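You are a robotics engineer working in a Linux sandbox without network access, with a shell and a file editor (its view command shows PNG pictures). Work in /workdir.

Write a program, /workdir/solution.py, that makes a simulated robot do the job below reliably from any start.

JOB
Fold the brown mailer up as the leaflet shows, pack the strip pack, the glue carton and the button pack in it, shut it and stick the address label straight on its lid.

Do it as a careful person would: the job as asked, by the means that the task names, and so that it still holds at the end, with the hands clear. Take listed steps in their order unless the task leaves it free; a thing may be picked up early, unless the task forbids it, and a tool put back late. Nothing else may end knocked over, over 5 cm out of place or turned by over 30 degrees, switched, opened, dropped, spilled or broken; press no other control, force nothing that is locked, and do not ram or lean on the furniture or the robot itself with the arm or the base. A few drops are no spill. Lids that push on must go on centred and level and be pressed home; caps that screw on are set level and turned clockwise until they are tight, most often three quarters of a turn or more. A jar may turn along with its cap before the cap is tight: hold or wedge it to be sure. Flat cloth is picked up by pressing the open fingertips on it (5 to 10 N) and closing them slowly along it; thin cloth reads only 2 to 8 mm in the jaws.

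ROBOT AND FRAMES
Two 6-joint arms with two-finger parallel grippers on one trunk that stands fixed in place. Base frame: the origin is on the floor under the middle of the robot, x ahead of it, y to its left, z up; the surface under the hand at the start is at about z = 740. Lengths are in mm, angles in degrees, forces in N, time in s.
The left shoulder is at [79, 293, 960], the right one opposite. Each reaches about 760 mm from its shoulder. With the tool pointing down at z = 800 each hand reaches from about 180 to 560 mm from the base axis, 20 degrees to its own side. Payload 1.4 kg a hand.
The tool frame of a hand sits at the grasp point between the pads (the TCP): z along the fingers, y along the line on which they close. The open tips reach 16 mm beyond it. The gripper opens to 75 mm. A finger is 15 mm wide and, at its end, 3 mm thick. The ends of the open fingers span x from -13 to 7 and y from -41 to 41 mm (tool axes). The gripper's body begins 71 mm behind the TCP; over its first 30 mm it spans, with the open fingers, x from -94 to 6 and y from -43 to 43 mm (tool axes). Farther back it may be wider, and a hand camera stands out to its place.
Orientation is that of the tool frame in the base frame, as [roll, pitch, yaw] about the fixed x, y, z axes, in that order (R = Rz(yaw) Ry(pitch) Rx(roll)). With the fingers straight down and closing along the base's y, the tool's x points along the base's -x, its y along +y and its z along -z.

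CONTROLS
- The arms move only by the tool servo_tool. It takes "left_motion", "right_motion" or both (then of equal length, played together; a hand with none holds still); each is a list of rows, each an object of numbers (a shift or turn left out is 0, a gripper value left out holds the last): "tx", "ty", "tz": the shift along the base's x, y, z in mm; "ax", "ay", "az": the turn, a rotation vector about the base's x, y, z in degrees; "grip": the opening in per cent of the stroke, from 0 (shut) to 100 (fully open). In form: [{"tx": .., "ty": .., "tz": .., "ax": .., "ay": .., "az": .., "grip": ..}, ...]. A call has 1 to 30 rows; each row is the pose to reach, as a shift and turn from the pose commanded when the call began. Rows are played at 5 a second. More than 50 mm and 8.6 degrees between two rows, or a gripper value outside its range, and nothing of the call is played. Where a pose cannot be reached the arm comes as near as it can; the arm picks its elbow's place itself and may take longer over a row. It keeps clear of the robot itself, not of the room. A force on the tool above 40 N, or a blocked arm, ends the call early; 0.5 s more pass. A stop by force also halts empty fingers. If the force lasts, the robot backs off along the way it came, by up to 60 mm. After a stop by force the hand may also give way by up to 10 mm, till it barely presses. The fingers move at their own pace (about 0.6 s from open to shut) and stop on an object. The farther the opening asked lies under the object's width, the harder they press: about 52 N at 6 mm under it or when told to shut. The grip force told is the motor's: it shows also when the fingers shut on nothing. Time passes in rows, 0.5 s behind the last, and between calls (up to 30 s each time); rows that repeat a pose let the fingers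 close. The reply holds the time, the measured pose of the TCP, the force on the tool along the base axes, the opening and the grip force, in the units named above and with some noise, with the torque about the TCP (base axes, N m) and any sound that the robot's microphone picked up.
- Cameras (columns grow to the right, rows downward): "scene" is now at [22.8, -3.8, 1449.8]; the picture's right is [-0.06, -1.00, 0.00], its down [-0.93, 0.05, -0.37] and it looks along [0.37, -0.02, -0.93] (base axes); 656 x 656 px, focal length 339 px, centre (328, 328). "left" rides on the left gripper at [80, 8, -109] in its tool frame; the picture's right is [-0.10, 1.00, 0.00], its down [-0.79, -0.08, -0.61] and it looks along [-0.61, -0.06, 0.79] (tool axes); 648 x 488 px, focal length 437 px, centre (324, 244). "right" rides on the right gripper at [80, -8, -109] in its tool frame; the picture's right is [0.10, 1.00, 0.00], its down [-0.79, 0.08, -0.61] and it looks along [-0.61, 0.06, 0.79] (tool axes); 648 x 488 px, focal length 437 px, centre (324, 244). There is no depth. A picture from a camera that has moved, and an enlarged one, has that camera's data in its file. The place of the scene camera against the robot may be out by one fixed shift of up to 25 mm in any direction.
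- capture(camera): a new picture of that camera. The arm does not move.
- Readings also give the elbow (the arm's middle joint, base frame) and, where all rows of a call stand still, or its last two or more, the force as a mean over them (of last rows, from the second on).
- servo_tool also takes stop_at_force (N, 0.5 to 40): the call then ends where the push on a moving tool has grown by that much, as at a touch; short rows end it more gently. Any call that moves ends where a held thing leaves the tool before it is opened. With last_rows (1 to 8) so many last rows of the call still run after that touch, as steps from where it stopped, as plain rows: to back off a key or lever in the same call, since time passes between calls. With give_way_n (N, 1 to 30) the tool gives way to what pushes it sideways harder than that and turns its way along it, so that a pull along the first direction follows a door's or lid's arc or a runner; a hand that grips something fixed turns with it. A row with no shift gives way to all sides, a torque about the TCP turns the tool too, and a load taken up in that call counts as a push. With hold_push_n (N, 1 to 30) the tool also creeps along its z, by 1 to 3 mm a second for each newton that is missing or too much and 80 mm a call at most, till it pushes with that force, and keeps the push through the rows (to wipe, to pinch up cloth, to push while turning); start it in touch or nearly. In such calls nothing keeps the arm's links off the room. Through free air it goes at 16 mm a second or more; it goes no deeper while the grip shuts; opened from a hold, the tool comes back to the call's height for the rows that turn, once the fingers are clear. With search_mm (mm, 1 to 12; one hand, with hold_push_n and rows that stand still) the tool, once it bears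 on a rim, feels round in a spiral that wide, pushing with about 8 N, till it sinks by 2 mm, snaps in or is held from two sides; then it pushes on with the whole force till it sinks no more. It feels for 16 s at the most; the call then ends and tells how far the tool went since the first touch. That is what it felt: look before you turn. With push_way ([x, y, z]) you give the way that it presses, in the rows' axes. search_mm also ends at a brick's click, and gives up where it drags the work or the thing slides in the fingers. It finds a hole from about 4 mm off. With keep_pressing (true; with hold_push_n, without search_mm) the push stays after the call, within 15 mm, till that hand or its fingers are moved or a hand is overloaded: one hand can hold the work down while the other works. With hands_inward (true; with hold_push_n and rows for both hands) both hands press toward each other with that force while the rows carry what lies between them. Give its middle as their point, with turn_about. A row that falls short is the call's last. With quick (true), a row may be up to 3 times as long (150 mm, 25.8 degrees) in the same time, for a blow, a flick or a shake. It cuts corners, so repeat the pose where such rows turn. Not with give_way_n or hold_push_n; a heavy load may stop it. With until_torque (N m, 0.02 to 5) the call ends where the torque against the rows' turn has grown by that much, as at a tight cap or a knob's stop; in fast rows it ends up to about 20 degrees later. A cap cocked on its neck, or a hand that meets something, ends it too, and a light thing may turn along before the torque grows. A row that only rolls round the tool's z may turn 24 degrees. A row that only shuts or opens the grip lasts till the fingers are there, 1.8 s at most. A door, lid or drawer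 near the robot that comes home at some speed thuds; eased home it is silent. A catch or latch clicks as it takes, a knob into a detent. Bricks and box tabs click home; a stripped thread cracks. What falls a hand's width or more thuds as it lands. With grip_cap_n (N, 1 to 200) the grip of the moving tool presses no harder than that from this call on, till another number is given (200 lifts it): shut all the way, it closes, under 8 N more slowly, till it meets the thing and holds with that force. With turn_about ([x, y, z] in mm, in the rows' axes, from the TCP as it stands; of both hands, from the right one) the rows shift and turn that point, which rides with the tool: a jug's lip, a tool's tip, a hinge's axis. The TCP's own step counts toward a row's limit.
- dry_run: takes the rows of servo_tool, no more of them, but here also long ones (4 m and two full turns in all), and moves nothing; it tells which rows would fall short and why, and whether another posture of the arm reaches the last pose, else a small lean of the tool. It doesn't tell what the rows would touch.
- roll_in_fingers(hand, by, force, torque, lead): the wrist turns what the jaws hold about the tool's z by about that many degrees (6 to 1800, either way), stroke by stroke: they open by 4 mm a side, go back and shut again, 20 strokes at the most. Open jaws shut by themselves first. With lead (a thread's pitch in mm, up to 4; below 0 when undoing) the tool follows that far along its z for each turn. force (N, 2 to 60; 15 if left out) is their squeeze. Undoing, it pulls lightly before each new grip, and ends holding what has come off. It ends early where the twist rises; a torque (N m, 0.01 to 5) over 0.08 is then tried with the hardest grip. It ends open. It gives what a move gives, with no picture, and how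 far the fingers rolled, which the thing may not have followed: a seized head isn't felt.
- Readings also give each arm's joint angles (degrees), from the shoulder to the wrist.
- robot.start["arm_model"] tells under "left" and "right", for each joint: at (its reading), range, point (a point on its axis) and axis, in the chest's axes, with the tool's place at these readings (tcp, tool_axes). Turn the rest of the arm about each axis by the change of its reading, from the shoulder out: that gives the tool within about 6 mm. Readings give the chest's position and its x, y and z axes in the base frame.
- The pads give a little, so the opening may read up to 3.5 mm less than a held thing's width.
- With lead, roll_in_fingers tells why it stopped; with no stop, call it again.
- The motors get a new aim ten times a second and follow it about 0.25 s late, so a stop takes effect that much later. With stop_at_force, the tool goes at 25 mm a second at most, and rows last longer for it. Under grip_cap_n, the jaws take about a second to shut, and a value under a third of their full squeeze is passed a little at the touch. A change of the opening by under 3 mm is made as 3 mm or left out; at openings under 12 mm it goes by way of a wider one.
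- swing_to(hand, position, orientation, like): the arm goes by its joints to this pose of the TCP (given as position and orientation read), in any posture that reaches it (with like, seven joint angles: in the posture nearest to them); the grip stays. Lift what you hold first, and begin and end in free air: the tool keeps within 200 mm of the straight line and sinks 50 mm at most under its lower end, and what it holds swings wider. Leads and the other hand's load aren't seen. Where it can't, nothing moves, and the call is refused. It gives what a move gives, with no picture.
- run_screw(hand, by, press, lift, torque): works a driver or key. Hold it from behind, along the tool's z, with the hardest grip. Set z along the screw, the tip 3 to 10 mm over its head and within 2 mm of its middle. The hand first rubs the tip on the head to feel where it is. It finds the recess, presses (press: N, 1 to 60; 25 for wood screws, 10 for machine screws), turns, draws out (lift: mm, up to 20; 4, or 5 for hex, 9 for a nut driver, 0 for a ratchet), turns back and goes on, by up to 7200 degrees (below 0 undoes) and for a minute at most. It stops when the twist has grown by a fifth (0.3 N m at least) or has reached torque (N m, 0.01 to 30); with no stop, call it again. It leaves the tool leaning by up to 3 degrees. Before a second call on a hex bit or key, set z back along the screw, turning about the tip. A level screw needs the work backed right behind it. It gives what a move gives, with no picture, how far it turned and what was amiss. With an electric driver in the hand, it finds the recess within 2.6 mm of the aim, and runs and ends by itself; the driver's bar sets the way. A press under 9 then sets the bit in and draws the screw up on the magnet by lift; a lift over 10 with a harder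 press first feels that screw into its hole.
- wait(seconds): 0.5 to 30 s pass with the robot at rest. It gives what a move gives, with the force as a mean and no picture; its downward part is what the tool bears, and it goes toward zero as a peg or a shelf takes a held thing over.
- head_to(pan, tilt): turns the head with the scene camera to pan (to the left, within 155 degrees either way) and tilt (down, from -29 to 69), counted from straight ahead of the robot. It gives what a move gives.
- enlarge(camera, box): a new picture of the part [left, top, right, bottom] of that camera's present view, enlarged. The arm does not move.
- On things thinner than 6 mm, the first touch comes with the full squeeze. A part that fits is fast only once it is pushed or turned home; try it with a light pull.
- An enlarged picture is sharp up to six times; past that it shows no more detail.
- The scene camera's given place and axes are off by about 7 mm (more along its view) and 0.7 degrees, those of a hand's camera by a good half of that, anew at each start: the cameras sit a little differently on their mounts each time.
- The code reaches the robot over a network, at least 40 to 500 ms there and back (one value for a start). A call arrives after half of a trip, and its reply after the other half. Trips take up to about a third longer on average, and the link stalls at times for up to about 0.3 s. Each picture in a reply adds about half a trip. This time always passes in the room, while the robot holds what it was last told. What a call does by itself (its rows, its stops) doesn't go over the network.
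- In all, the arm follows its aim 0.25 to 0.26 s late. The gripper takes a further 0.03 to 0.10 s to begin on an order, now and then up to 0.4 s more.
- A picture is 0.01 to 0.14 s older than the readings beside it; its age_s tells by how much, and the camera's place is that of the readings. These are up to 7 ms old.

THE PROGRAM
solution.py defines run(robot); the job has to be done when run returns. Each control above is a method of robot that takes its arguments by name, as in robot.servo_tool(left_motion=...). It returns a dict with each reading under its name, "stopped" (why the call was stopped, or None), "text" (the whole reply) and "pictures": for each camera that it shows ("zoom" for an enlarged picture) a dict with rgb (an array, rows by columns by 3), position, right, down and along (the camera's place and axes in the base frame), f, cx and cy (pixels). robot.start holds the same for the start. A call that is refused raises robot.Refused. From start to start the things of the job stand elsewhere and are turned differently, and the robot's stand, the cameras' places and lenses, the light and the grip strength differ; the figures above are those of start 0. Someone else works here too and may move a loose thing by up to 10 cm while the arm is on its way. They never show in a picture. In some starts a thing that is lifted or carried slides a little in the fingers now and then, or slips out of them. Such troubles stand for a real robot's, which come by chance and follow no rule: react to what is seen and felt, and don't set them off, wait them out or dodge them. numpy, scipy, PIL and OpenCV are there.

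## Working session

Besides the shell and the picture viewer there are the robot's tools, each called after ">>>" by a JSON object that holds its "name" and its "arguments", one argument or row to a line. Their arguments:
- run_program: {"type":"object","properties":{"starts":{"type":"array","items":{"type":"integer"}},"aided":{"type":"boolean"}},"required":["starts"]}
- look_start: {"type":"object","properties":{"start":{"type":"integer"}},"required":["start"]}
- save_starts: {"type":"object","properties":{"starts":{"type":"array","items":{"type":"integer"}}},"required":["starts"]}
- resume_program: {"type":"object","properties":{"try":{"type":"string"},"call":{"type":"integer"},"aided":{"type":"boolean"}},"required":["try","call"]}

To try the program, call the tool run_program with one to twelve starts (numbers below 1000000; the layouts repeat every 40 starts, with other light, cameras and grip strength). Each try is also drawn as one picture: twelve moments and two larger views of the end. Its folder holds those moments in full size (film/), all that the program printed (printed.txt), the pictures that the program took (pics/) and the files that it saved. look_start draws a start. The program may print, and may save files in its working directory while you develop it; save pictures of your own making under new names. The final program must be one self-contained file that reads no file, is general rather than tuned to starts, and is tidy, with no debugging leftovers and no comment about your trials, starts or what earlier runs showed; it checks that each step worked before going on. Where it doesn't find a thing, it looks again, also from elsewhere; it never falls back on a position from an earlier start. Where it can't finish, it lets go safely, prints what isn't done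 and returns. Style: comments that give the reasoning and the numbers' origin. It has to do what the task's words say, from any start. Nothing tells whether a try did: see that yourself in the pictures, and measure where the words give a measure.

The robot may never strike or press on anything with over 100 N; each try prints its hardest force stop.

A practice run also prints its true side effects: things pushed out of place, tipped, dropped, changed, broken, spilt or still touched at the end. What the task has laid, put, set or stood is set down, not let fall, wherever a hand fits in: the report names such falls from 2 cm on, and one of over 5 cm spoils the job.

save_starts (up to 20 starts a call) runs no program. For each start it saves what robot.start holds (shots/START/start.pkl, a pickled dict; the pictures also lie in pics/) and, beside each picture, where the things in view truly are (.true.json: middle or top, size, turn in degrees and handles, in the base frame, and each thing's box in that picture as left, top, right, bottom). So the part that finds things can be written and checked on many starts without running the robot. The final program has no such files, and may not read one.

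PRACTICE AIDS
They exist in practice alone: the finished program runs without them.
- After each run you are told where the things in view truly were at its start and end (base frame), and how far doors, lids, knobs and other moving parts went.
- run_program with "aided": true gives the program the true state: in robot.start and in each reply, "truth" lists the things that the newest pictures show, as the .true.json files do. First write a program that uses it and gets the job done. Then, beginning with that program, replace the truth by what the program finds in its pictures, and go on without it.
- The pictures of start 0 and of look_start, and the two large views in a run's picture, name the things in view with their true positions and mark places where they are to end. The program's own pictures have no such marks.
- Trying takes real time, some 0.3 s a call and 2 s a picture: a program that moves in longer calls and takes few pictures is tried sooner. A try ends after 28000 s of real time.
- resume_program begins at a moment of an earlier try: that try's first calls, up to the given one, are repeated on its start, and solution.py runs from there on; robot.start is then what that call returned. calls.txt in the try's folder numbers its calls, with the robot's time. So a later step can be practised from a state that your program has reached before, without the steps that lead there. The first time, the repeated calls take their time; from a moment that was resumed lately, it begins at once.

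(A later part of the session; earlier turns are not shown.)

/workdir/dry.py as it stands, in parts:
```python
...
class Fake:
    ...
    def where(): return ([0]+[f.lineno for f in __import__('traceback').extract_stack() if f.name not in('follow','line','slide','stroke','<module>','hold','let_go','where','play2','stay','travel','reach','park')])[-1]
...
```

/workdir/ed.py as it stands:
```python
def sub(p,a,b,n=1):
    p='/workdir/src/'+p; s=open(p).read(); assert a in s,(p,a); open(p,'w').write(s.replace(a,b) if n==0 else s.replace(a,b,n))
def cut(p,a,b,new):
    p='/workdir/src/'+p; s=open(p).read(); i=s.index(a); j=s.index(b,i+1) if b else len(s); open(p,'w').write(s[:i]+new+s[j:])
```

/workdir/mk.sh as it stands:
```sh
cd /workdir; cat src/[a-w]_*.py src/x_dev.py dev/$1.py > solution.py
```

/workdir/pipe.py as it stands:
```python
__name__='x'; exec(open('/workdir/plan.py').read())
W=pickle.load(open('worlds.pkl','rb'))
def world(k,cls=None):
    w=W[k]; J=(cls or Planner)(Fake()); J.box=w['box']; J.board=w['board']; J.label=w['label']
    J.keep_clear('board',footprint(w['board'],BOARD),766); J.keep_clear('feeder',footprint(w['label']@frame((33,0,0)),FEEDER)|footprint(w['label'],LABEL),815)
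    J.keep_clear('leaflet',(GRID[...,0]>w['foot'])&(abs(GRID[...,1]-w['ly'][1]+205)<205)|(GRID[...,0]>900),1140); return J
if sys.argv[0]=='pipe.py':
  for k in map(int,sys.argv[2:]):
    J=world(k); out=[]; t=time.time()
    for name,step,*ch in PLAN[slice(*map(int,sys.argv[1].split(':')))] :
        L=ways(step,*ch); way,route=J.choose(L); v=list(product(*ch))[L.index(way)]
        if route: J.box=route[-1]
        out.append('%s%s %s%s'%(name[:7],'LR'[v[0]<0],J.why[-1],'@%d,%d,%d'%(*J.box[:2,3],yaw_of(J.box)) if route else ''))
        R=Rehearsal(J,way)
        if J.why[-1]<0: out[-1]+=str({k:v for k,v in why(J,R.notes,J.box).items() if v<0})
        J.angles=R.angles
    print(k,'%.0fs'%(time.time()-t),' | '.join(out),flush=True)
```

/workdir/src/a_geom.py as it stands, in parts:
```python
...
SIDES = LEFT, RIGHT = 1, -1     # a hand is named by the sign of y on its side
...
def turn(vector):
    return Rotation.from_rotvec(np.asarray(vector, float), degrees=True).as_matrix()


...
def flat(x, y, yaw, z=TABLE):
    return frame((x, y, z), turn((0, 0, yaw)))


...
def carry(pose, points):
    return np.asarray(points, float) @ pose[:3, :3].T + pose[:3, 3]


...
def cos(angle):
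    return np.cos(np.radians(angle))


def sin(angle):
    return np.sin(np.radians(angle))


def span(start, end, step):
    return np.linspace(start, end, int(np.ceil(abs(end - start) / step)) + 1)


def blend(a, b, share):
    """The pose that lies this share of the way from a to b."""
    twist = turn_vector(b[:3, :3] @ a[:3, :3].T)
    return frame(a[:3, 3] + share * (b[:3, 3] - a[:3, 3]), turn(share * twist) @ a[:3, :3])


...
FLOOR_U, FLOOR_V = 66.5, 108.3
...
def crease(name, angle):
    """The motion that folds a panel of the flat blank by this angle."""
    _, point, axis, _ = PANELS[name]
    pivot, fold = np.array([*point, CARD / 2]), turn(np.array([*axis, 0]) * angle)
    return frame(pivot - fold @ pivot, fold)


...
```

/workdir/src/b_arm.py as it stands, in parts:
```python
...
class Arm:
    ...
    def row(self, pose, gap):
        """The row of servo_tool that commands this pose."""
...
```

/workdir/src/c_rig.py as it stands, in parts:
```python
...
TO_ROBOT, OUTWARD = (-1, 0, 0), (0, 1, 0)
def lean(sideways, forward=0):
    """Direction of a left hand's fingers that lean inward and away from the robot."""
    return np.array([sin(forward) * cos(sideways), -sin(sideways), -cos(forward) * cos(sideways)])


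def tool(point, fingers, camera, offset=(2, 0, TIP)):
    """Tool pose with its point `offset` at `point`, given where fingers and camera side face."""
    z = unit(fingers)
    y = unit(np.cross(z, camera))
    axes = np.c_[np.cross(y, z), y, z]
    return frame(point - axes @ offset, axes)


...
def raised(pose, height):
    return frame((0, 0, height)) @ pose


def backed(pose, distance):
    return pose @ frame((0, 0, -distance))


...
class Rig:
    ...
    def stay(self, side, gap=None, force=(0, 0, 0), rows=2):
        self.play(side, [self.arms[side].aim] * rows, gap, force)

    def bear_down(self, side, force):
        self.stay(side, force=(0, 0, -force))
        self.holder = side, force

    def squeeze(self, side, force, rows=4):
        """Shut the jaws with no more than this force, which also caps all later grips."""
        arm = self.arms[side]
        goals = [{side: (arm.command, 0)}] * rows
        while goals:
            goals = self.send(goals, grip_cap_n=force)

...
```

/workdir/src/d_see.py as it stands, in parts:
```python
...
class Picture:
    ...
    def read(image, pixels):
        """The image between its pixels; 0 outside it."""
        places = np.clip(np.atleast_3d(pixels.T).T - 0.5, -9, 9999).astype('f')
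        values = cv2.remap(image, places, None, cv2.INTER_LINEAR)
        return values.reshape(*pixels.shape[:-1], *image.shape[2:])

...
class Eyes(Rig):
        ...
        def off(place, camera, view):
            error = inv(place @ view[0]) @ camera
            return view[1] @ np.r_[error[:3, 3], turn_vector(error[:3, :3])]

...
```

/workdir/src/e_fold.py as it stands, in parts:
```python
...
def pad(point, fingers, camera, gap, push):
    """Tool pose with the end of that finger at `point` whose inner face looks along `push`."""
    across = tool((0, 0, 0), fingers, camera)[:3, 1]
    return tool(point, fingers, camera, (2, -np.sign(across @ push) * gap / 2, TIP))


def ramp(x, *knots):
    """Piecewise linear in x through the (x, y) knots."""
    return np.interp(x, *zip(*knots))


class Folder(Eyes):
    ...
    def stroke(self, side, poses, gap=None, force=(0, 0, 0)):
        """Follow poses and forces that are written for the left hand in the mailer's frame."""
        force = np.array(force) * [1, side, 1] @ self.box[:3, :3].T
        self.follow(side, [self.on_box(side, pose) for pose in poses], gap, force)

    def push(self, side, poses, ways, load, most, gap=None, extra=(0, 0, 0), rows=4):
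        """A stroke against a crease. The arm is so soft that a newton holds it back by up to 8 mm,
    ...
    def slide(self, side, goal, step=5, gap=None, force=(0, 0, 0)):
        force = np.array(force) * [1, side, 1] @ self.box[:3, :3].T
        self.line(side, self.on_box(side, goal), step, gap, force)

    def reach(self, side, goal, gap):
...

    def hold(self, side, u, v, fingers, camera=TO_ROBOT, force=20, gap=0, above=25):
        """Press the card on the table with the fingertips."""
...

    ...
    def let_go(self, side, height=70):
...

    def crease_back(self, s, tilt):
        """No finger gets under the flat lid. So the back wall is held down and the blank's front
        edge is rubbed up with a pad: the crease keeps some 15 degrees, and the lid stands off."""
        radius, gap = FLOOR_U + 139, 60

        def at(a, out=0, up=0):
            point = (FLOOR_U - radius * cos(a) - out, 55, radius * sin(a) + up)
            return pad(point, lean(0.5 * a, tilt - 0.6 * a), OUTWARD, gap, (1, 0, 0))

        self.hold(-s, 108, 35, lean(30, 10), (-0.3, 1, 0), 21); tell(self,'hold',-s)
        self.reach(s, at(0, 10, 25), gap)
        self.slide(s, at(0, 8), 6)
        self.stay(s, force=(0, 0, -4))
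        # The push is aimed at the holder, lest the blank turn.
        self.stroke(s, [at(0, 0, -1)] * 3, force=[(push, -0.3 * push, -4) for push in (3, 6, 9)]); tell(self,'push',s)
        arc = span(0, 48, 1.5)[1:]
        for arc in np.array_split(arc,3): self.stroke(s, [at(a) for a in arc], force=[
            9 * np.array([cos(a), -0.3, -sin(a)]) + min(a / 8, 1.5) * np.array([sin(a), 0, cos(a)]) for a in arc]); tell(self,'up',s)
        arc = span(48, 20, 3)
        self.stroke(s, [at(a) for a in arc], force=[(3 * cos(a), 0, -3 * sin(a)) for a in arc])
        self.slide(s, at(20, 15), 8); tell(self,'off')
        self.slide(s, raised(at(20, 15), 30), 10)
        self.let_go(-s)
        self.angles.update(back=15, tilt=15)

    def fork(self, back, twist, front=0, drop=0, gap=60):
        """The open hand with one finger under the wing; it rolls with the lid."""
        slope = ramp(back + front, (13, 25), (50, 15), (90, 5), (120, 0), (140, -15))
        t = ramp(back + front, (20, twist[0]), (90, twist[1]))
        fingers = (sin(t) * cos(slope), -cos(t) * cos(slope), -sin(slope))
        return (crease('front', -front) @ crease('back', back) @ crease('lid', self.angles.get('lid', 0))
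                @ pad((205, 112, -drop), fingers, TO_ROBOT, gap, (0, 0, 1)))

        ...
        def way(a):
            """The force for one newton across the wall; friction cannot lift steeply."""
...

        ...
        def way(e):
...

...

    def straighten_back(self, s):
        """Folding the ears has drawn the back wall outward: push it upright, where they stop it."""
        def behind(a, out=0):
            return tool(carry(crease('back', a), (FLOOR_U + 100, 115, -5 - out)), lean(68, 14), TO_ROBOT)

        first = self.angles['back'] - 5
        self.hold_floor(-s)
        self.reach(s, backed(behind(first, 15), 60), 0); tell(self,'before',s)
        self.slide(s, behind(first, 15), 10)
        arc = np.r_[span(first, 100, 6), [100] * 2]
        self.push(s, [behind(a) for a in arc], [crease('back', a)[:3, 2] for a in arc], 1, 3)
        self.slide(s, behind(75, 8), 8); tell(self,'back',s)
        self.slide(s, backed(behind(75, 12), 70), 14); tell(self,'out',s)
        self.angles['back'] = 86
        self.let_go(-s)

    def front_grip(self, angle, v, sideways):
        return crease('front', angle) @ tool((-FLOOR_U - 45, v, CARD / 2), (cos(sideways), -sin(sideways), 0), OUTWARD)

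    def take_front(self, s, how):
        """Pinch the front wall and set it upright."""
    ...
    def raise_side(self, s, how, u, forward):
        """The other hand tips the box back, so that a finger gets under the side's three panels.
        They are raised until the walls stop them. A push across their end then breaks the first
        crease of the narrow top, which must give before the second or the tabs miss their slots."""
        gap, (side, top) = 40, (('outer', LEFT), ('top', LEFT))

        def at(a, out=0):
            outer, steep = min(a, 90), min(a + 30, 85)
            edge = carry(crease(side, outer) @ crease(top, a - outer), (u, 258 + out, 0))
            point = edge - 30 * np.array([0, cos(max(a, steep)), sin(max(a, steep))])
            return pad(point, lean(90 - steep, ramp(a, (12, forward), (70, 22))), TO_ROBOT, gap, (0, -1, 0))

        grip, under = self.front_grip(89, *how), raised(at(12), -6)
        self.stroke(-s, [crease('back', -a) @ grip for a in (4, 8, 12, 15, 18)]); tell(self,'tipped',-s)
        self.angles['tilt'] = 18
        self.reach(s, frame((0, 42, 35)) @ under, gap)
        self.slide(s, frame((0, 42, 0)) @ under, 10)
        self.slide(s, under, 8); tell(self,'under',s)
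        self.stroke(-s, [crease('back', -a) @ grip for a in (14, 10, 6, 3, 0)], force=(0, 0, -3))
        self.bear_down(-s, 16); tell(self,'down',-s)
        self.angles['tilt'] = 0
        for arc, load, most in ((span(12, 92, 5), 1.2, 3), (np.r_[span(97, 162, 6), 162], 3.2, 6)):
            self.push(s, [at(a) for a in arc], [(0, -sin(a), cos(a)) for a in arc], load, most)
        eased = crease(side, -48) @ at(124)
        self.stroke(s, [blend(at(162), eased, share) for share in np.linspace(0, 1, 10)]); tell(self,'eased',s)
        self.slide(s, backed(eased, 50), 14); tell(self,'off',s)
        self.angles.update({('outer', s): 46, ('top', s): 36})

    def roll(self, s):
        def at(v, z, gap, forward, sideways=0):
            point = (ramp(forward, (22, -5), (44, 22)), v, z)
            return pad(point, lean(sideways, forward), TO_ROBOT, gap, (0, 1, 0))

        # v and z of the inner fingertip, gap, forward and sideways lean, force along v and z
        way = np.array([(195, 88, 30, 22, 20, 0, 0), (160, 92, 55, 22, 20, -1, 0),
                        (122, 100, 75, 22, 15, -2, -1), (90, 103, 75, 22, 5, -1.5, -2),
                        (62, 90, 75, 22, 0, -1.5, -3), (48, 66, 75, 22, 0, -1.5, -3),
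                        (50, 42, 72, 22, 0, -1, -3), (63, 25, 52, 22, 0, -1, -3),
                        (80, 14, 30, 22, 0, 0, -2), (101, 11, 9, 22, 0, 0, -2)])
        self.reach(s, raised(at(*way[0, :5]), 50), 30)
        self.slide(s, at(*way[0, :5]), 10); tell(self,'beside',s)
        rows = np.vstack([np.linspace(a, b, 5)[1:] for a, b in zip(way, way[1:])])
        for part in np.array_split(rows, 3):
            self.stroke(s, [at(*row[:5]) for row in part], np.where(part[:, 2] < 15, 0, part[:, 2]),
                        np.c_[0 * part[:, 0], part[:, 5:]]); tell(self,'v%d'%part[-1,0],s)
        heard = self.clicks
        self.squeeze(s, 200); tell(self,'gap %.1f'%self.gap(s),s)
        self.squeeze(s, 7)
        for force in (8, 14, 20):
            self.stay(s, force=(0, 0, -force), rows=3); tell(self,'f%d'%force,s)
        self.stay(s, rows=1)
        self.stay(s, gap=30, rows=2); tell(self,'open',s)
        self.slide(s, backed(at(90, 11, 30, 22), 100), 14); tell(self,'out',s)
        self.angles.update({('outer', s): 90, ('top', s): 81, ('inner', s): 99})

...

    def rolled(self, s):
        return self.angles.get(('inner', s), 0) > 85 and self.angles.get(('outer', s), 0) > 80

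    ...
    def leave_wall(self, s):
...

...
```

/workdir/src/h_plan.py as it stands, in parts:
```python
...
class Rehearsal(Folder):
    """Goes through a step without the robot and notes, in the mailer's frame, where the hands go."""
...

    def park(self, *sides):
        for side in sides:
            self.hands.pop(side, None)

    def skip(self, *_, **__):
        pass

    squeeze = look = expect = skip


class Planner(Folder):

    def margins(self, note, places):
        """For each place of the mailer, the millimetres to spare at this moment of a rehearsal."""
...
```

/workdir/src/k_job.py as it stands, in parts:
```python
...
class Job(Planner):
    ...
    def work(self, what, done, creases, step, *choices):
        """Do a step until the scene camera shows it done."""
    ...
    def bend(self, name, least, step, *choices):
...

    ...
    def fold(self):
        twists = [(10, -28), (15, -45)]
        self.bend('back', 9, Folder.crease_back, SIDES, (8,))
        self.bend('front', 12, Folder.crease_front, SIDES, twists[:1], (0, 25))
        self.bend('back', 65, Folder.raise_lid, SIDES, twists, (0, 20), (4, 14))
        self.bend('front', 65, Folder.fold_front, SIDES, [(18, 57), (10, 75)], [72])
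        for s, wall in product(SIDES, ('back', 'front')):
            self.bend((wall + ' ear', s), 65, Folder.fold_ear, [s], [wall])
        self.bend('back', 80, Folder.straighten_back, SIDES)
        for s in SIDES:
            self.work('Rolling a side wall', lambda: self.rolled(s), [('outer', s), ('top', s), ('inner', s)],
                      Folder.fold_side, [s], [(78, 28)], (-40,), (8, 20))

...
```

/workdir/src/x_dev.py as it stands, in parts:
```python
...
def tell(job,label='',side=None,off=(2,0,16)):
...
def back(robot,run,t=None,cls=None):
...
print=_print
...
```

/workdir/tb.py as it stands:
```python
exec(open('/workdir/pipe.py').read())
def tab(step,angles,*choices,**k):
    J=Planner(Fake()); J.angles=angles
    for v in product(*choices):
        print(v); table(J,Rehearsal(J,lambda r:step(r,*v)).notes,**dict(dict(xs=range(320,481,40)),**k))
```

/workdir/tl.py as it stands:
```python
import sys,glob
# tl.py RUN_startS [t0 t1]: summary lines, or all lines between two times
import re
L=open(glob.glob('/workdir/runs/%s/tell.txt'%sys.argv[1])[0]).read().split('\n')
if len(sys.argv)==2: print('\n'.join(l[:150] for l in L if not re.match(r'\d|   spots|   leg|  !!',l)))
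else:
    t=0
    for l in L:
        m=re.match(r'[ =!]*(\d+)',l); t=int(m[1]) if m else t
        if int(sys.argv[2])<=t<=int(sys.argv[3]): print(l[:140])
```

```bash
cd /workdir && python3 - <<'E'
exec(open('ed.py').read())
cut('e_fold.py','    def crease_back(self, s, tilt):','    def fork(self','''    def crease_back(self, s, sideways):
        """No finger gets under the flat lid. So the back wall is held down and the blank's front
        edge is rubbed up with a pad: the crease keeps some 15 degrees, and the lid stands off."""
        radius, gap = FLOOR_U + 139, 60

        # The pad turns with the card. It must not twist on it, or it works its way off the edge.
        def at(a, out=0, up=0):
            point = (FLOOR_U - radius * cos(a) - out, 55, radius * sin(a) + up)
            return pad(point, lean(sideways, 6 - 0.6 * a), OUTWARD, gap, (1, 0, 0))

        self.hold(-s, 108, 35, lean(30, 10), (-0.3, 1, 0), 21); tell(self,'hold',-s)
        self.reach(s, at(0, 10, 25), gap)
        self.slide(s, at(0, 8), 6)
        self.stay(s, force=(0, 0, -4))
        # The push is aimed at the holder, lest the blank turn.
        self.stroke(s, [at(0, 0, -1)] * 3, force=[(push, -0.3 * push, -4) for push in (3, 6, 9)]); tell(self,'push',s)
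        arc = span(0, 45, 1.5)[1:]
        for arc in np.array_split(arc,5): self.stroke(s, [at(a) for a in arc], force=[
            9 * np.array([cos(a), -0.3, -sin(a)]) + min(a / 8, 1.5) * np.array([sin(a), 0, cos(a)]) for a in arc]); tell(self,'up',s)
        arc = span(45, 20, 3)
        self.stroke(s, [at(a) for a in arc], force=[(3 * cos(a), 0, -3 * sin(a)) for a in arc])
        self.slide(s, at(20, 15), 8); tell(self,'off')
        self.slide(s, raised(at(20, 15), 30), 10)
        self.let_go(-s)
        self.angles.update(back=15, tilt=15)

''')
cut('e_fold.py','    def straighten_back(self, s):','    def front_grip','''    def straighten_back(self, s):
        """A wall that leans out lifts its ears into the way of the roll. The front wall is held
        upright; the back wall is pushed there, and the crease's friction keeps it so."""
        def behind(a, out=0):
            return tool(carry(crease('back', a), (FLOOR_U + 135, 122, -5 - out)), lean(52, 8), TO_ROBOT)

        first = self.angles['back'] - 5
        self.reach(s, backed(behind(first, 15), 65), 0); tell(self,'before',s)
        self.slide(s, behind(first, 15), 13)
        arc = np.r_[span(first, 97, 4), [97] * 2]
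        self.push(s, [behind(a) for a in arc], [crease('back', a)[:3, 2] for a in arc], 1, 2.2)
        self.slide(s, behind(80, 8), 8); tell(self,'back',s)
        self.slide(s, backed(behind(80, 12), 75), 14); tell(self,'out',s)
        self.angles['back'] = 88

''')
sub('e_fold.py','''        gap, (side, top) = 40, (('outer', LEFT), ('top', LEFT))

        def at(a, out=0):
            outer, steep = min(a, 90), min(a + 30, 85)
            edge = carry(crease(side, outer) @ crease(top, a - outer), (u, 258 + out, 0))
            point = edge - 30 * np.array([0, cos(max(a, steep)), sin(max(a, steep))])
            return pad(point, lean(90 - steep, ramp(a, (12, forward), (70, 22))), TO_ROBOT, gap, (0, -1, 0))
''','''        side, top = ('outer', LEFT), ('top', LEFT)

        def gap(a):
            return ramp(a, (100, 40), (150, 56))

        def at(a):
            outer, steep = min(a, 90), min(a + 30, 85)
            edge = carry(crease(side, outer) @ crease(top, a - outer), (u, 258, 0))
            # The nearer to the top's two creases the push, the more surely the first one gives.
            point = edge - ramp(a, (70, 30), (90, 42)) * np.array([0, cos(max(a, steep)), sin(max(a, steep))])
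            return pad(point, lean(90 - steep, ramp(a, (12, forward), (70, 22))), TO_ROBOT, gap(a), (0, -1, 0))
''')
sub('e_fold.py','@ under, gap)','@ under, gap(12))')
sub('e_fold.py','''((span(12, 92, 5), 1.2, 3), (np.r_[span(97, 162, 6), 162], 3.2, 6)):
            self.push(s, [at(a) for a in arc], [(0, -sin(a), cos(a)) for a in arc], load, most)
        eased = crease(side, -48) @ at(124)
        self.stroke(s, [blend(at(162), eased, share) for share in np.linspace(0, 1, 10)]); tell(self,'eased',s)''','''((span(12, 92, 5), 1.0, 3), (np.r_[span(97, 166, 6), 166], 3.8, 6)):
            self.push(s, [at(a) for a in arc], [(0, -sin(a), cos(a)) for a in arc], load, most, [gap(a) for a in arc])
        eased = crease(side, -50) @ at(124)
        self.stroke(s, [blend(at(166), eased, share) for share in np.linspace(0, 1, 10)], gap(124)); tell(self,'eased',s)''')
sub('e_fold.py',"self.slide(s, backed(eased, 50), 14); tell(self,'off',s)\n        self.angles.update({('outer', s): 46, ('top', s): 36})","self.slide(s, backed(eased, 62), 14); tell(self,'off',s)\n        self.angles.update({('outer', s): 40, ('top', s): 36})")
cut('e_fold.py','        way = np.array([(195, 88','    def rolled(self','''        way = np.array([(195, 84, 30, 22, 20, 0, 0), (160, 92, 55, 22, 20, -1, 0),
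                        (122, 102, 75, 22, 15, -2, 0), (92, 106, 75, 22, 5, -2, -1.5),
                        (70, 97, 75, 22, 0, -1.5, -3), (60, 77, 75, 22, 0, -0.5, -3.5),
                        (62, 56, 75, 22, 0, 0.5, -3.5), (72, 38, 68, 22, 0, 1, -3.5),
                        (78, 20, 50, 22, 0, 0.5, -3.5), (86, 13, 30, 22, 0, 0, -2.5), (101, 11, 9, 22, 0, 0, -2)])
        self.reach(s, raised(at(*way[0, :5]), 50), 30)
        self.slide(s, at(*way[0, :5]), 10); tell(self,'beside',s)
        rows = np.vstack([np.linspace(a, b, 5)[1:] for a, b in zip(way, way[1:])])
        for part in np.array_split(rows, 10):
            self.stroke(s, [at(*row[:5]) for row in part], np.where(part[:, 2] < 15, 0, part[:, 2]),
                        np.c_[0 * part[:, 0], part[:, 5:]]); tell(self,'v%d z%d'%tuple(part[-1,:2]),s)
        heard = self.clicks
        self.squeeze(s, 200); tell(self,'gap %.1f'%self.gap(s),s)
        if self.gap(s) < 14:
            self.squeeze(s, 7)
            for force in (8, 14, 20):
                self.stay(s, force=(0, 0, -force), rows=3); tell(self,'f%d'%force,s)
        self.stay(s, rows=1)
        # An inner wall that has not locked springs back and could hook the finger.
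        gap = 30 if self.clicks > heard else 75
        self.stay(s, gap=gap, rows=3); tell(self,'open',s)
        self.slide(s, backed(at(105 - gap / 2, 11, gap, 22), 105), 10); tell(self,'out',s)
        self.angles.update({('outer', s): 90, ('top', s): 81, ('inner', s): 99})

    def fold_side(self, s, how, u, forward):
        self.take_front(-s, how)
        self.bear_down(-s, 16)
        if self.angles.get(('top', s), 0) < 20:
            if self.angles['back'] < 85:
                self.straighten_back(s)
            self.raise_side(s, how, u, forward)
            self.look(('outer', s), ('top', s), ('inner', s))
        if not self.rolled(-s):
            self.straighten_back(s)
        self.roll(s)
        self.leave_wall(-s)

''')
sub('k_job.py',"Folder.crease_back, SIDES, (8,))","Folder.crease_back, SIDES, (15, 22))")
sub('k_job.py',"        self.bend('back', 80, Folder.straighten_back, SIDES)\n","")
sub('h_plan.py',"    squeeze = look = expect = skip","""    squeeze = look = expect = skip

    def gap(self, side):
        return self.hands[side][1]""")
E
grep -n "def gap" -A2 src/c_rig.py; awk '$2>1050 && $2<1066' runs/073_start36/calls.txt; python3 tl.py 073_start36 | sed -n 14,40p
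cat > dev/g2.py <<'E'
Eyes.look=aided_look
def trial(robot):
    job=back(robot,'073_start36'); job.look()
    for s in SIDES:
        job.work('Rolling a side wall', lambda: job.rolled(s), [('outer', s), ('top', s), ('inner', s)], Folder.fold_side, [s], [(78, 28)], (-40,), (8, 20))
E
sh mk.sh g2
```

```text
75:    def gap(self, side):
76-        return self.reading[self.arms[side].name + '_finger_gap']
77-
391 1054.1 s servo_tool
392 1054.3 s enlarge
393 1059.4 s servo_tool
394 1061.2 s servo_tool
395 1063.0 s servo_tool
396 1064.7 s servo_tool
   562 [379.8  30.3  17.8] front=74 
== 562.2 Folding ('back ear', 1) (1, 'back') (6,)
   605 [379.8  30.3  17.8] back=72 Lbe=86 
   635 [381.9  30.1  17.2]  
   662 [381.8  30.4  16.6]  
== 662.2 Folding ('front ear', 1) (1, 'front') (-32, 8)
Folding ('front ear', 1): the left arm cannot reach its work
    670.1  [[0, -1, -1, 1, -1, 1], [0, 6, 4, 5, 4, -1], [1, -1, -4], [-3, -1, 22]] []
   678 [382.9  29.   16.7] Lfe=0 
   707 [381.9  39.1  13.4]  
== 707.3 Folding ('front ear', 1) (1, 'front') (-24, 11)
   753 [381.9  39.1  13.4] front=65 Lfe=87 
== 753.0 Folding ('back ear', -1) (-1, 'back') (16,)
   800 [379.9  39.3  13.9] front=74 Rbe=85 back=67 
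== 799.5 Folding ('front ear', -1) (-1, 'front') (19,)
   847 [379.9  39.4  14.4] Rfe=89 
== 847.1 Folding back (1,) (11,)
   884 [379.9  39.3  13.9] Rfe=81 back=87 
   937 [432.5 -12.3  17.2] Rfe=74 back=81 
   967 [433.4 -12.2  17.8] Rbe=77 
   996 [433.5 -12.3  17.2]  
   1026 [458.6 -31.5  20.8]  
   1054 [471.1 -48.2  21.2]  
== 1054.1 Rolling a side wall (1, (78, 28), -40, 8) (-21, 16)
   1095 [466.4 -50.5  20.8] Lout=38 Linn=9 Ltop=34 
   1137 [329.6 315.6   1.4] Rfe=70 front=80 back=80 Lout=77 Linn=98 Ltop=12 
Rolling a side wall: an arm was stopped on its way
```

```bash
cd /workdir && cat > t2.py <<'E'
exec(open('/workdir/tb.py').read())
tab(Folder.fold_side,A(front=74,back=72,ears=85),[1],[(78,28),(78,40),(60,35)],[-40],[8,20])
J=Planner(Fake()); J.angles=A(front=74,back=72,ears=85)
N=Rehearsal(J,lambda r:r.fold_side(1,(78,28),-40,8)).notes
for P in (flat(400,0,0),flat(400,0,15),flat(420,-30,15)):
  print([(i,'LR'[n[0]<0],k,int(v[0])) for i,n in enumerate(N) for k,v in J.margins(n,P[None]).items() if v[0]<5])
E
python3 t2.py
```

```text
(1, (78, 28), -40, 8)
480          |         |         |         |      .. |     .   |         
440          |         |         |         |      .. |    ...  |         
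400          |         |         |        .|      .. |         |         
360          |         |         |  .     .|         |         |         
320          |         |         |        .|         |         |         
(1, (78, 28), -40, 20)
480          |         |         |         |      .. |     .   |         
440          |         |         |         |      .. |         |         
400          |         |         |        .|      .. |         |         
360          |         |         |  .     .|         |         |         
(1, (78, 40), -40, 8)
480          |         |         |         |    3220 |         |         
440          |         |         |         |  11222. | .....   |         
400          |         |         |   01132.| 011222  |         |         
360          |         |     01. |  111132 |         |         |         
(1, (78, 40), -40, 20)
480          |         |         |         |    3220 |         |         
440          |         |         |         |  11222. |         |         
400          |         |         |   01132.| ......  |         |         
360          |         |     01. |  111122 |         |         |         
(1, (60, 35), -40, 8)
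480          |         |         |         |     ..0 |    ..   |         
440          |         |         |         |     ..0 |    ...  |         
400          |         |         |       ..|      .0 |         |         
360          |         |         |  ..   ..|         |         |         
320          |         |         |        .|         |         |         
(1, (60, 35), -40, 20)
480          |         |         |         |     ..0 |    ..   |         
440          |         |         |         |     ..0 |         |         
400          |         |         |       ..|      .. |         |         
360          |         |         |  ..   ..|         |         |         
[(11, 'R', 'wrist', -17)]
[(11, 'R', 'wrist', -16), (12, 'L', 'plate', -2), (12, 'L', 'commanded plate', -10), (13, 'L', 'plate', -6), (13, 'L', 'commanded plate', -14), (14, 'L', 'plate', 2), (14, 'L', 'commanded plate', -5), (18, 'L', 'plate', 3), (18, 'L', 'commanded plate', -3), (19, 'L', 'commanded plate', 1)]
[(11, 'R', 'wrist', -12)]
```

```bash
cd /workdir && python3 - <<'E'
exec(open('ed.py').read())
sub('e_fold.py',"""        self.stroke(-s, [crease('back', -a) @ grip for a in (4, 8, 12, 15, 18)]); tell(self,'tipped',-s)
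        self.angles['tilt'] = 18
""","""        self.angles['tilt'] = 18
        self.stroke(-s, [crease('back', -a) @ grip for a in (4, 8, 12, 15, 18)]); tell(self,'tipped',-s)
""")
E
sh mk.sh g2; cat > t2.py <<'E'
exec(open('/workdir/tb.py').read())
tab(Folder.fold_side,A(front=74,back=72,ears=85),[1],[(78,28),(78,40)],[-40],[8])
tab(Folder.fold_side,A(front=88,back=88,ears=85,rolled=[-1]),[1],[(70,28),(70,40)],[-40],[8])
J=Planner(Fake()); J.angles=A(front=74,back=72,ears=85)
N=Rehearsal(J,lambda r:r.fold_side(1,(78,34),-40,8)).notes
for P in (flat(400,0,-10),flat(400,100,0),flat(400,0,15),flat(420,-30,20)):
  print([(i,'LR'[n[0]<0],k,int(v[0])) for i,n in enumerate(N) for k,v in J.margins(n,P[None]).items() if v[0]<3])
E
python3 t2.py
```

```text
(1, (78, 28), -40, 8)
480          |         |         |         |    4321 |     .   |         
440          |         |         |         |  444311 |  .....  |         
400          |         |         |   144210| 0222210 |         |         
360          |         |     33. |  1122210|         |         |         
320          |         |         |        .|         |         |         
(1, (78, 40), -40, 8)
480          |         |         |         |    7740 |         |         
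440          |         |         |         |  46776. | .....   |         
400          |         |         |   16776.| 022222  |         |         
360          |         |     21. |  112233 |         |         |         
(1, (70, 28), -40, 8)
480          |         |    2221 |  222210 |  222100 |    000. |         
440          |      22 |   222210| 2222210.| 222210. |  ...... |         
400          |    12221|  2222210| 2222210.|2222210..|         |         
360          |   0.....| .2222210|01112210.|         |         |         
320          |         |         |        .|         |         |         
(1, (70, 40), -40, 8)
480          |         |    4665 |  566664 | 5666653 |   00.   |         
440          |      36 |   456653| 35666544|56666543 | ......  |         
400          |    13345|  2566654| 55666543|22222222 |         |         
360          |        .| .4322244|011122331|         |         |         
320          |         |        .|        .|         |         |         
[(4, 'L', 'joints', -44), (5, 'L', 'joints', -29), (8, 'L', 'joints', -28), (9, 'L', 'joints', -70), (33, 'L', 'joints', -18), (34, 'L', 'joints', -1)]
[(4, 'L', 'joints', -31), (5, 'L', 'joints', 0), (9, 'L', 'joints', -40), (33, 'L', 'joints', -18)]
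[(12, 'L', 'plate', -2), (12, 'L', 'commanded plate', -10), (13, 'L', 'plate', -6), (13, 'L', 'commanded plate', -14), (14, 'L', 'plate', 2), (14, 'L', 'commanded plate', -5), (18, 'L', 'commanded plate', -3), (19, 'L', 'commanded plate', 1)]
[(12, 'L', 'plate', -7), (12, 'L', 'commanded plate', -15), (13, 'L', 'plate', -12), (13, 'L', 'commanded plate', -20), (14, 'L', 'plate', 0), (14, 'L', 'commanded plate', -8), (18, 'L', 'plate', 1), (18, 'L', 'commanded plate', -5), (19, 'L', 'commanded plate', 2), (32, 'L', 'joints', -2)]
```

```bash
cd /workdir && cat > t2.py <<'E'
exec(open('/workdir/tb.py').read())
def sb(self,s,sw,fw,cam):
    def behind(a, out=0):
        return tool(carry(crease('back', a), (FLOOR_U + 135, 122, -5 - out)), lean(sw, fw), (-1,cam,0))
    self.reach(s, backed(behind(67, 15), 65), 0)
    self.slide(s, behind(67, 15), 13)
    self.slide(s, behind(97), 13,force=(-2,0,0))
    self.slide(s, backed(behind(80, 12), 75), 14)
tab(sb,A(front=88,back=72,ears=85),[1],[52,66],[8,25],[0,-1],xs=(380,420,460))
E
python3 t2.py
```

```text
(1, 52, 8, 0)
460          |         |         |         |   999999| 99999999|999999999
420          |         |         |    2897 |  7999999|399999999|999999999
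380          |         |         |   599999| 39999999|599999999|999999999
(1, 52, 8, -1)
460          |         |         |         |  .999999| 99999999|999999997
420          |         |         |    69998|  8999999|499999999|999999996
380          |         |         |   699999| 39999999|699999999|999999974
(1, 52, 25, 0)
460          |         |         |   999999|199999999|999999999|999999999
420          |         |    3870 | 19999999|699999999|999999999|999999999
380          |         |  1999999| 59999999|799999999|999999999|999999999
(1, 52, 25, -1)
460          |         |         |   999999|299999999|999999999|999999997
420          |         |    6997 | 19999999|799999999|999999999|999999985
380          |         |  1999999| 69999999|799999999|999999999|999988964
(1, 66, 8, 0)
460          |         |         |         |   599999| 29999999|899999999
420          |         |         |     7999|   999999| 59999999|899999999
380          |         |         |    89999|  3999999| 59999999|699999999
(1, 66, 8, -1)
460          |         |         |         |   699999| 29999999|999999999
420          |         |         |     9999|   999999| 59999999|899999999
380          |         |         |    99999|  3999999| 59999999|699999998
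(1, 66, 25, 0)
460          |         |         |    19999|  9999999|499999999|999999999
420          |         |         |   699999| 09999999|399999999|999999999
380          |         |    19999|   999999| 19999999|299999999|999976789
(1, 66, 25, -1)
460          |         |         |    29999|  9999999|499999999|999999999
420          |         |         |   799999| 09999999|399999999|999999999
380          |         |    19999|   999999| 19999999|299999999|999975678
```

```bash
cd /workdir && python3 - <<'E'
exec(open('ed.py').read())
sub('e_fold.py',"(FLOOR_U + 135, 122, -5 - out)), lean(52, 8), TO_ROBOT)","(FLOOR_U + 150, 142, -8 - out)), lean(52, 24), TO_ROBOT)")
sub('e_fold.py',"""backed(behind(first, 15), 65), 0); tell(self,'before',s)
        self.slide(s, behind(first, 15), 13)
        arc = np.r_[span(first, 97, 4), [97] * 2]""","""backed(behind(first, 15), 45), 0); tell(self,'before',s)
        self.slide(s, behind(first, 15), 13)
        arc = np.r_[span(first, 98, 4), [98] * 2]""")
sub('e_fold.py',"for a in arc], 1, 2.2)","for a in arc], 0.8, 2)")
sub('e_fold.py',"backed(behind(80, 12), 75), 14)","backed(behind(80, 12), 55), 14)")
sub('k_job.py',"[(78, 28)], (-40,), (8, 20))","[(72, 36)], (-40,), (8, 20))")
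E
sed -i 's/\[(78, 28)\]/[(72, 36)]/' dev/g2.py; sh mk.sh g2; cat > t2.py <<'E'
exec(open('/workdir/tb.py').read())
tab(Folder.fold_side,A(front=74,back=72,ears=85),[1],[(72,36)],[-40],[8])
E
python3 t2.py
```

```text
(1, (72, 36), -40, 8)
480          |         |         |         |  666542 |         |         
440          |         |         |   666432| 6666433 |  .....  |         
400          |         |    4664 | 05666432|22222222 |         |         
360          |         |  0332323| 11122331|         |         |         
```

>>> {"name": "resume_program", "arguments": {
  "try": "073_start36",
  "call": 391,
  "aided": true
}}

```text
start 36: the program ran to its end; ended at 1870 s after 335 calls; force stops 2, the hardest at 40 N; side effects: none; picture: runs/076_start36/film.png
truly, at the start (base frame, mm): brown mailer middle [365.0, -1.0, 741.0], turned -83.0 degrees; strip pack middle [617.0, 342.0, 757.0], turned -90.0 degrees; brown mailer inside top [369.0, 0.0, 743.0], turned -83.0 degrees; glue carton middle [542.0, 343.0, 757.0], turned -90.0 degrees; button pack middle [467.0, 343.0, 757.0], turned -90.0 degrees; address label middle [374.0, -343.0, 815.0], turned -82.0 degrees; brown mailer right front ear middle [280.0, -147.0, 741.0], turned to -0.0 degrees (shut 90.0, open 0.0); brown mailer right outer wall middle [382.0, -145.0, 741.0], turned to 0.0 degrees (shut 90.0, open 0.0); brown mailer front wall middle [263.0, -13.0, 741.0], turned to 0.0 degrees (shut 90.0, open 0.0); brown mailer right wall top middle [387.0, -184.0, 741.0], turned to 0.0 degrees (shut 90.0, open 0.0); brown mailer right inner wall middle [391.0, -223.0, 741.0], turned to 0.0 degrees (shut 90.0, open 0.0); brown mailer right back ear middle [482.0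, -123.0, 741.0], turned to 0.0 degrees (shut 90.0, open 0.0); brown mailer back wall middle [467.0, 11.0, 741.0], turned to -0.0 degrees (shut 90.0, open 0.0); brown mailer left front ear middle [248.0, 121.0, 741.0], turned to -0.0 degrees (shut 90.0, open 0.0); label feeder middle [406.0, -338.0, 777.0], turned -82.0 degrees; brown mailer left outer wall middle [348.0, 143.0, 741.0], turned to 0.0 degrees (shut 90.0, open 0.0)
truly, at the end (base frame, mm): brown mailer middle [410.0, 114.0, 741.0], turned -100.0 degrees; strip pack middle [617.0, 342.0, 757.0], turned -90.0 degrees; brown mailer inside top [414.0, 113.0, 743.0], turned -100.0 degrees; glue carton middle [542.0, 343.0, 757.0], turned -90.0 degrees; button pack middle [467.0, 343.0, 757.0], turned -90.0 degrees; address label middle [374.0, -343.0, 815.0], turned -82.0 degrees; label feeder middle [406.0, -339.0, 777.0], turned -82.0 degrees; brown mailer left wall top middle [427.0, 217.0, 815.0], turned to 80.9 degrees (shut 90.0, open 0.0); brown mailer left lid wing middle [498.0, 225.0, 880.0], turned to 1.1 degrees (shut 90.0, open 0.0); brown mailer left outer wall middle [428.0, 221.0, 778.0], turned to 89.7 degrees (shut 90.0, open 0.0); brown mailer left inner wall middle [427.0, 214.0, 780.0], turned to 98.5 degrees (shut 90.0, open 0.0); brown mailer left back ear middle [464.0, 211.0, 777.0], turned to 89.6 degrees (shut 90.0, open 0.0); order picking board middle [542.0, 343.0, 744.0], turned -90.0 degrees; brown mailer front wall middle [344.0, 125.0, 778.0], turned to 89.7 degrees (shut 90.0, open 0.0); brown mailer right inner wall middle [373.0, -102.0, 763.0], turned to -0.3 degrees (shut 90.0, open 0.0); brown mailer tuck flap middle [480.0, 102.0, 977.0], turned to -0.0 degrees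 (shut 90.0, open 0.0)
truly, parts that move: brown mailer right front ear turns from 90 (shut) to 0 (open) degrees: -0 at the start, -0 to 163.9 on the way, 87.3 at the end; brown mailer right outer wall turns from 90 (shut) to 0 (open) degrees: 0 at the start, 0 to 15.9 on the way, 1 at the end; brown mailer front wall turns from 90 (shut) to 0 (open) degrees: 0 at the start, 0 to 130.2 on the way, 89.7 at the end; brown mailer right wall top turns from 90 (shut) to 0 (open) degrees: 0 at the start, -1 to 55.7 on the way, 27.4 at the end; brown mailer right inner wall turns from 90 (shut) to 0 (open) degrees: 0 at the start, -0.9 to 12.3 on the way, -0.3 at the end; brown mailer right back ear turns from 90 (shut) to 0 (open) degrees: 0 at the start, -14.5 to 156.5 on the way, 85.3 at the end; brown mailer back wall turns from 90 (shut) to 0 (open) degrees: -0 at the start, -0 to 149.8 on the way, 88.8 at the end; brown mailer left front ear turns from 90 (shut) to 0 (open) degrees: -0 at the start, -0 to 160.2 on the way, 89.6 at the end
Rolling a side wall: an arm was stopped on its way
Rolling a side wall: an arm was stopped on its way
Rolling a side wall: the right arm cannot reach its work
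FAILED Failed('Rolling a side wall did not work') [1626, 1488, 398]
cpu 116
```

```bash
cd /workdir && grep -v "^   spots\|^   leg" runs/076_start36/tell.txt | cut -c1-150 | head -120
```

```text
   1054 [471.1 -48.2  21.2]  
== 1054.1 Rolling a side wall (1, (72, 36), -40, 8) (7,)
1070 gripped 2.4 [ 1.5 -1.6  0.3] box[471.3 -41.2  22.    0. ] Rfe=74 front=74 Rbe=77 back=79 Lfe=87 Rwin=-5
1077 before [-4.9  3.3 -8.9] F15 box[475.  -40.1  21.8   0. ] front=88 Lbe=85
1080 load 0.2 [-6.   2.8 -9. ] F16 Lwin=2 back=85
1082 load 0.4 [ 2.4  3.5 -7. ] F15 back=92
1083 load 0.6 [ 3.  3. -5.] F15 Lwin=7
1085 back [-2.1 -0.7 -0.5] F15 Lwin=2 back=88
1087 out [ 1.7  0.3 -0.7] F16
1089 tipped [26.5 -4.5 -6.3] box[507.1 -31.3  21.5  14. ] front=87 back=79
Rolling a side wall: an arm was stopped on its way
    1097.5 stopped in row 5 (left hand): the force on the tool passed its limit at 40  [[7, 3, -2, -7, 3, 5], [1, 0, 2, 6, 1, 1], [0, 0, 0], [2, 0, 0]
   1112 [550.3 -32.6  34.9] front=75 back=73 Lout=0 Linn=0 Ltop=-0 
   1171 [445.1 -50.7  18.4]  
   1201 [446.3 -27.4  16.1]  
== 1200.6 Rolling a side wall (1, (72, 36), -40, 8) (-82, -5)
1211 gripped 2.4 [ 0.   0.4 -2.8] box[446.3 -20.   16.5   0. ] front=73 back=74 Rwin=-3
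1218 before [-5.4 -0.7 -7.4] F14 box[448.  -18.   16.6   0. ] front=89
1221 load 0.2 [-5.6  0.8 -6.1] F16 back=83
1223 load 0.1 [ 0.3  1.9 -4.4] F16 Lwin=4 lid=2 back=92
1224 load 0.4 [ 2.2  1.5 -2.4] F14 Lwin=7
1226 back [-1.  -1.4  0.6] F13 Lwin=2 back=88
1228 out [ 1.4 -1.3 -2.1] F14
1230 tipped [ 8.4  1.5 -0.5] box[459.3 -13.   16.5  18. ] front=86 back=77
Rolling a side wall: an arm was stopped on its way
    1238.4 stopped in row 6 (left hand): the force on the tool passed its limit at 40  [[4, 2, 1, -5, 2, 5], [0, 1, -1, 1, -2, -1], [-1, -2, 0], [0, 0
   1253 [449.7 -26.4  17. ] front=74 back=75 Lout=1 Linn=-0 Ltop=-1 
   1296 [483.1 -56.1  20. ]  
== 1296.4 Rolling a side wall (1, (72, 36), -40, 8) (8, 11)
1306 gripped 2.4 [-0.1 -0.4 -2.5] box[483.  -49.4  20.6   0. ] front=74 back=75
1312 before [-7.7  4.1 -7.6] F14 box[485.3 -49.4  20.5   0. ] front=89
1315 load 0.1 [-6.8  6.9 -9.6] F16 back=83 lid=0
1317 load 0.0 [-0.3  6.4 -7.7] F14 Lwin=3 back=92
1318 load 0.2 [ 2.4  5.6 -5.6] F15 Lwin=6
1320 back [-4.5  2.4 -0.8] F15 Lwin=2 back=88
1322 out [-1.1  2.4 -2.4] F16
Rolling a side wall: the right arm cannot reach its work
    1322.1  [[0, -1, 1, 1, -1, -1], [0, 5, 2, 1, 8, 1], [9, 0, -1], [-1, -1, 16]] []
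   1338 [491.2 -57.9  22.3] Rfe=70 front=74 back=84 Lout=0 Linn=0 Ltop=-0 
   1383 [464.9 -35.9  21.4]  
== 1383.1 Rolling a side wall (1, (72, 36), -40, 8) (-3, 11)
1392 gripped 2.4 [-0.8  0.5 -2.5] box[464.4 -29.6  21.9   0. ] Rfe=71 front=73 back=83
1399 before [-4.5  5.7 -7.2] F14 box[466.  -29.3  21.6   0. ] front=89
1402 load 0.0 [-7.1  4.8 -7.5] F16 back=86
1403 load 0.0 [ 0.2  6.8 -5.6] F15 Lwin=3 back=92
1405 load 0.2 [ 2.1  6.7 -3.5] F15 Lwin=6
1407 back [-3.8  1.9 -1.6] F16 Lwin=2 back=88
1408 out [ 1.   2.  -1.6] F16
1410 tipped [ 9.7 -0.9 -2.7] box[481.  -24.3  21.7  17. ] front=87 back=78
1419 under [-4.3  3.   0.5] box[484.  -25.6  22.2  14. ] front=90 back=76
1422 down [-5.  -2.8 -4.9] F13 box[461.4 -30.8  21.5   0. ] Linn=3 Ltop=3 Lout=6
1424 load 0.4 [ 0.1 -0.7  3.9] F15 Linn=9 Ltop=10 Lout=18
1425 load 0.5 [1.3 0.7 0.4] F14 Lout=36
1426 load 0.8 [ 1.5  3.6 -1.4] F14 Lout=51
1428 load 1.2 [0.1 4.2 0.2] F14 Linn=7 Ltop=8 Lout=67
1429 load 1.6 [0.4 3.6 1.3] F14 Linn=5 Ltop=6 Lfe=89 Lout=86 Lbe=88
1431 load 4.0 [-0.2  0.7  2. ] F12 Linn=11 Ltop=14 Lout=90 Lbe=91
1433 load 4.9 [-0.5  2.7  2.2] F15 Ltop=35 Lbe=94
1434 load 5.3 [-0.2  3.  -0. ] F12 Ltop=59 Lbe=98
1436 load 6.0 [-0.   5.   2.2] F12 Linn=24 Ltop=57
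1438 eased [ -2.2   9.2 -10.1] F12 Linn=9 Ltop=41 Lout=34 Lfe=87 Lbe=86
1440 off [1.  2.1 5. ] F13 Ltop=38 Lout=38
   1440 [460.6 -37.3  21.5] back=76 Lout=38 Linn=9 Ltop=38 
1446 before [-5.2  5.1 -3.2] F12 box[460.3 -30.9  22.1   0. ]
1449 load 0.1 [-6.5  3.9 -8.2] F12
1451 load 0.0 [-1.4  6.7 -6. ] F15 Lwin=3 Lbe=88 back=91
1452 load 0.1 [ 1.7  6.9 -4.3] F14 Lwin=5
1454 back [-5.4  1.6  0.4] F14 Lwin=2 back=88
1456 out [ 0.1  3.3 -2.3] F14
1462 beside [-4.5  4.7 -2.2] F13
1464 v160 z92 [-2.5  1.2  0.3] F14 Ltop=40 Lout=46
1466 v122 z102 [-1.3 -6.7  4.1] F12 Ltop=42 Lout=72
1468 v92 z106 [-1.5 -7.3 -0.9] F11 Lout=87 Lfe=89 Lbe=89
1469 v70 z97 [-1.8  1.  -5.1] F13 Ltop=63 Linn=13 Lout=90
1471 v60 z77 [-2.1  9.4 -4.1] F13 Ltop=87 Linn=18
1472 v62 z56 [-1.6  6.8 -0.5] F12 Ltop=100 Linn=27
1474 v72 z38 [-0.8  2.6 -1.6] F13 Linn=48
1476 v78 z20 [-3.   0.7 -5. ] F12 Linn=63
1477 v86 z13 [-3.6 -6.   0.1] F13 Linn=65 Ltop=98
1480 v101 z11 [-1.3  0.4  2.3] F13 Linn=111 Ltop=69
1481 gap 8.9 [-0.8 -0.2  3.1] F13
1484 f8 [-1.7  0.6  2. ] F13
1486 f14 [-1.9  0.5  1.6] F13
1487 f20 [-3.8  3.1 -0.4] F12 Linn=109 Ltop=71
1490 open [1.6 1.4 2.3] F13 Linn=103 Ltop=76
1493 out [-3.1  6.1 -5.4] F13
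   1508 [460.6 -37.8  21.4] Lout=90 Linn=102 Lbe=90 Ltop=77 
1534 gripped 8.6 [-3.3  3.  -0.6] box[459.3 -29.6  21.8   0. ] front=88
   1547 [430.4  64.6  -2.5]  
1555 gripped 8.6 [-4.   2.  -2.1] box[429.1  72.4  -2.4   0. ] Ltop=78
   1566 [411.2 100.6 -10.3] front=84 
== 1565.8 Rolling a side wall (-1, (72, 36), -40, 8) (-33, 8)
1576 gripped 2.2 [-5.3 -0.2 -1. ] box[407.6 109.   -9.4   0. ] Linn=100 front=84
  !! 1577.1 heard: click, click
1580 tipped [ 4.6  1.7 -1.9] box[425.6 107.8  -9.4  17. ] Ltop=80 front=87
1590 under [1.8 2.2 1.4] box[425.  111.4  -9.9  16. ]
1593 down [-2.9  2.9 -1.7] F14 box[411.9 109.1  -9.1   1. ] Rinn=3 Rtop=3 front=89 Rout=6
1594 load 0.2 [3.4 5.  4.2] F13 Rinn=12 Rtop=13 Rout=14
1596 load 0.2 [-0.2  2.  -2.5] F11 Rtop=38
1598 load 1.1 [-3.  -7.9 -6.6] F13 Rtop=56
1599 load 0.4 [1.3 8.  1.9] F12 Rfe=72 Rout=0 Rtop=28
1600 load 0.2 [ 1.2  1.1 -1.6] F13
1602 load 1.6 [ 0.3 14.5  0.7] F12
1604 load 0.4 [-1.8  3.5 -2.4] F13
1605 load 0.2 [-0.1 -0.1 -0.7] F13
1607 load 0.1 [ 0.3 -0.4 -0.4] F13
1610 eased [ -2.   -5.6 -11.4] F13 Rfe=70 Rinn=-1
1612 off [3.6 0.5 3.5] F14
   1612 [412.8 103.  -10. ] Rout=1 Rtop=28 Rinn=-1 
1617 beside [-2.2 -1.8 -4.1] F13
1619 v160 z92 [0.7 4.5 1. ] F13
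1621 v122 z102 [ 1.3 13.7  5.6] F14
1622 v92 z106 [-1.7 12.1 -0.6] F13
1624 v70 z97 [-5.2  3.7 -7.7] F13
1626 v60 z77 [ -7.3  -6.5 -10.9] F13
1627 v62 z56 [ -8.7 -12.3 -11.2] F13
1629 v72 z38 [-11.2 -17.2 -12. ] F13
1630 v78 z20 [-10.9 -16.3 -12.7] F13
1632 v86 z13 [ -6.1 -10.6  -6.2] F13
1634 v101 z11 [-1.9  0.7 -3.6] F13 Rfe=89 Rbe=89
```

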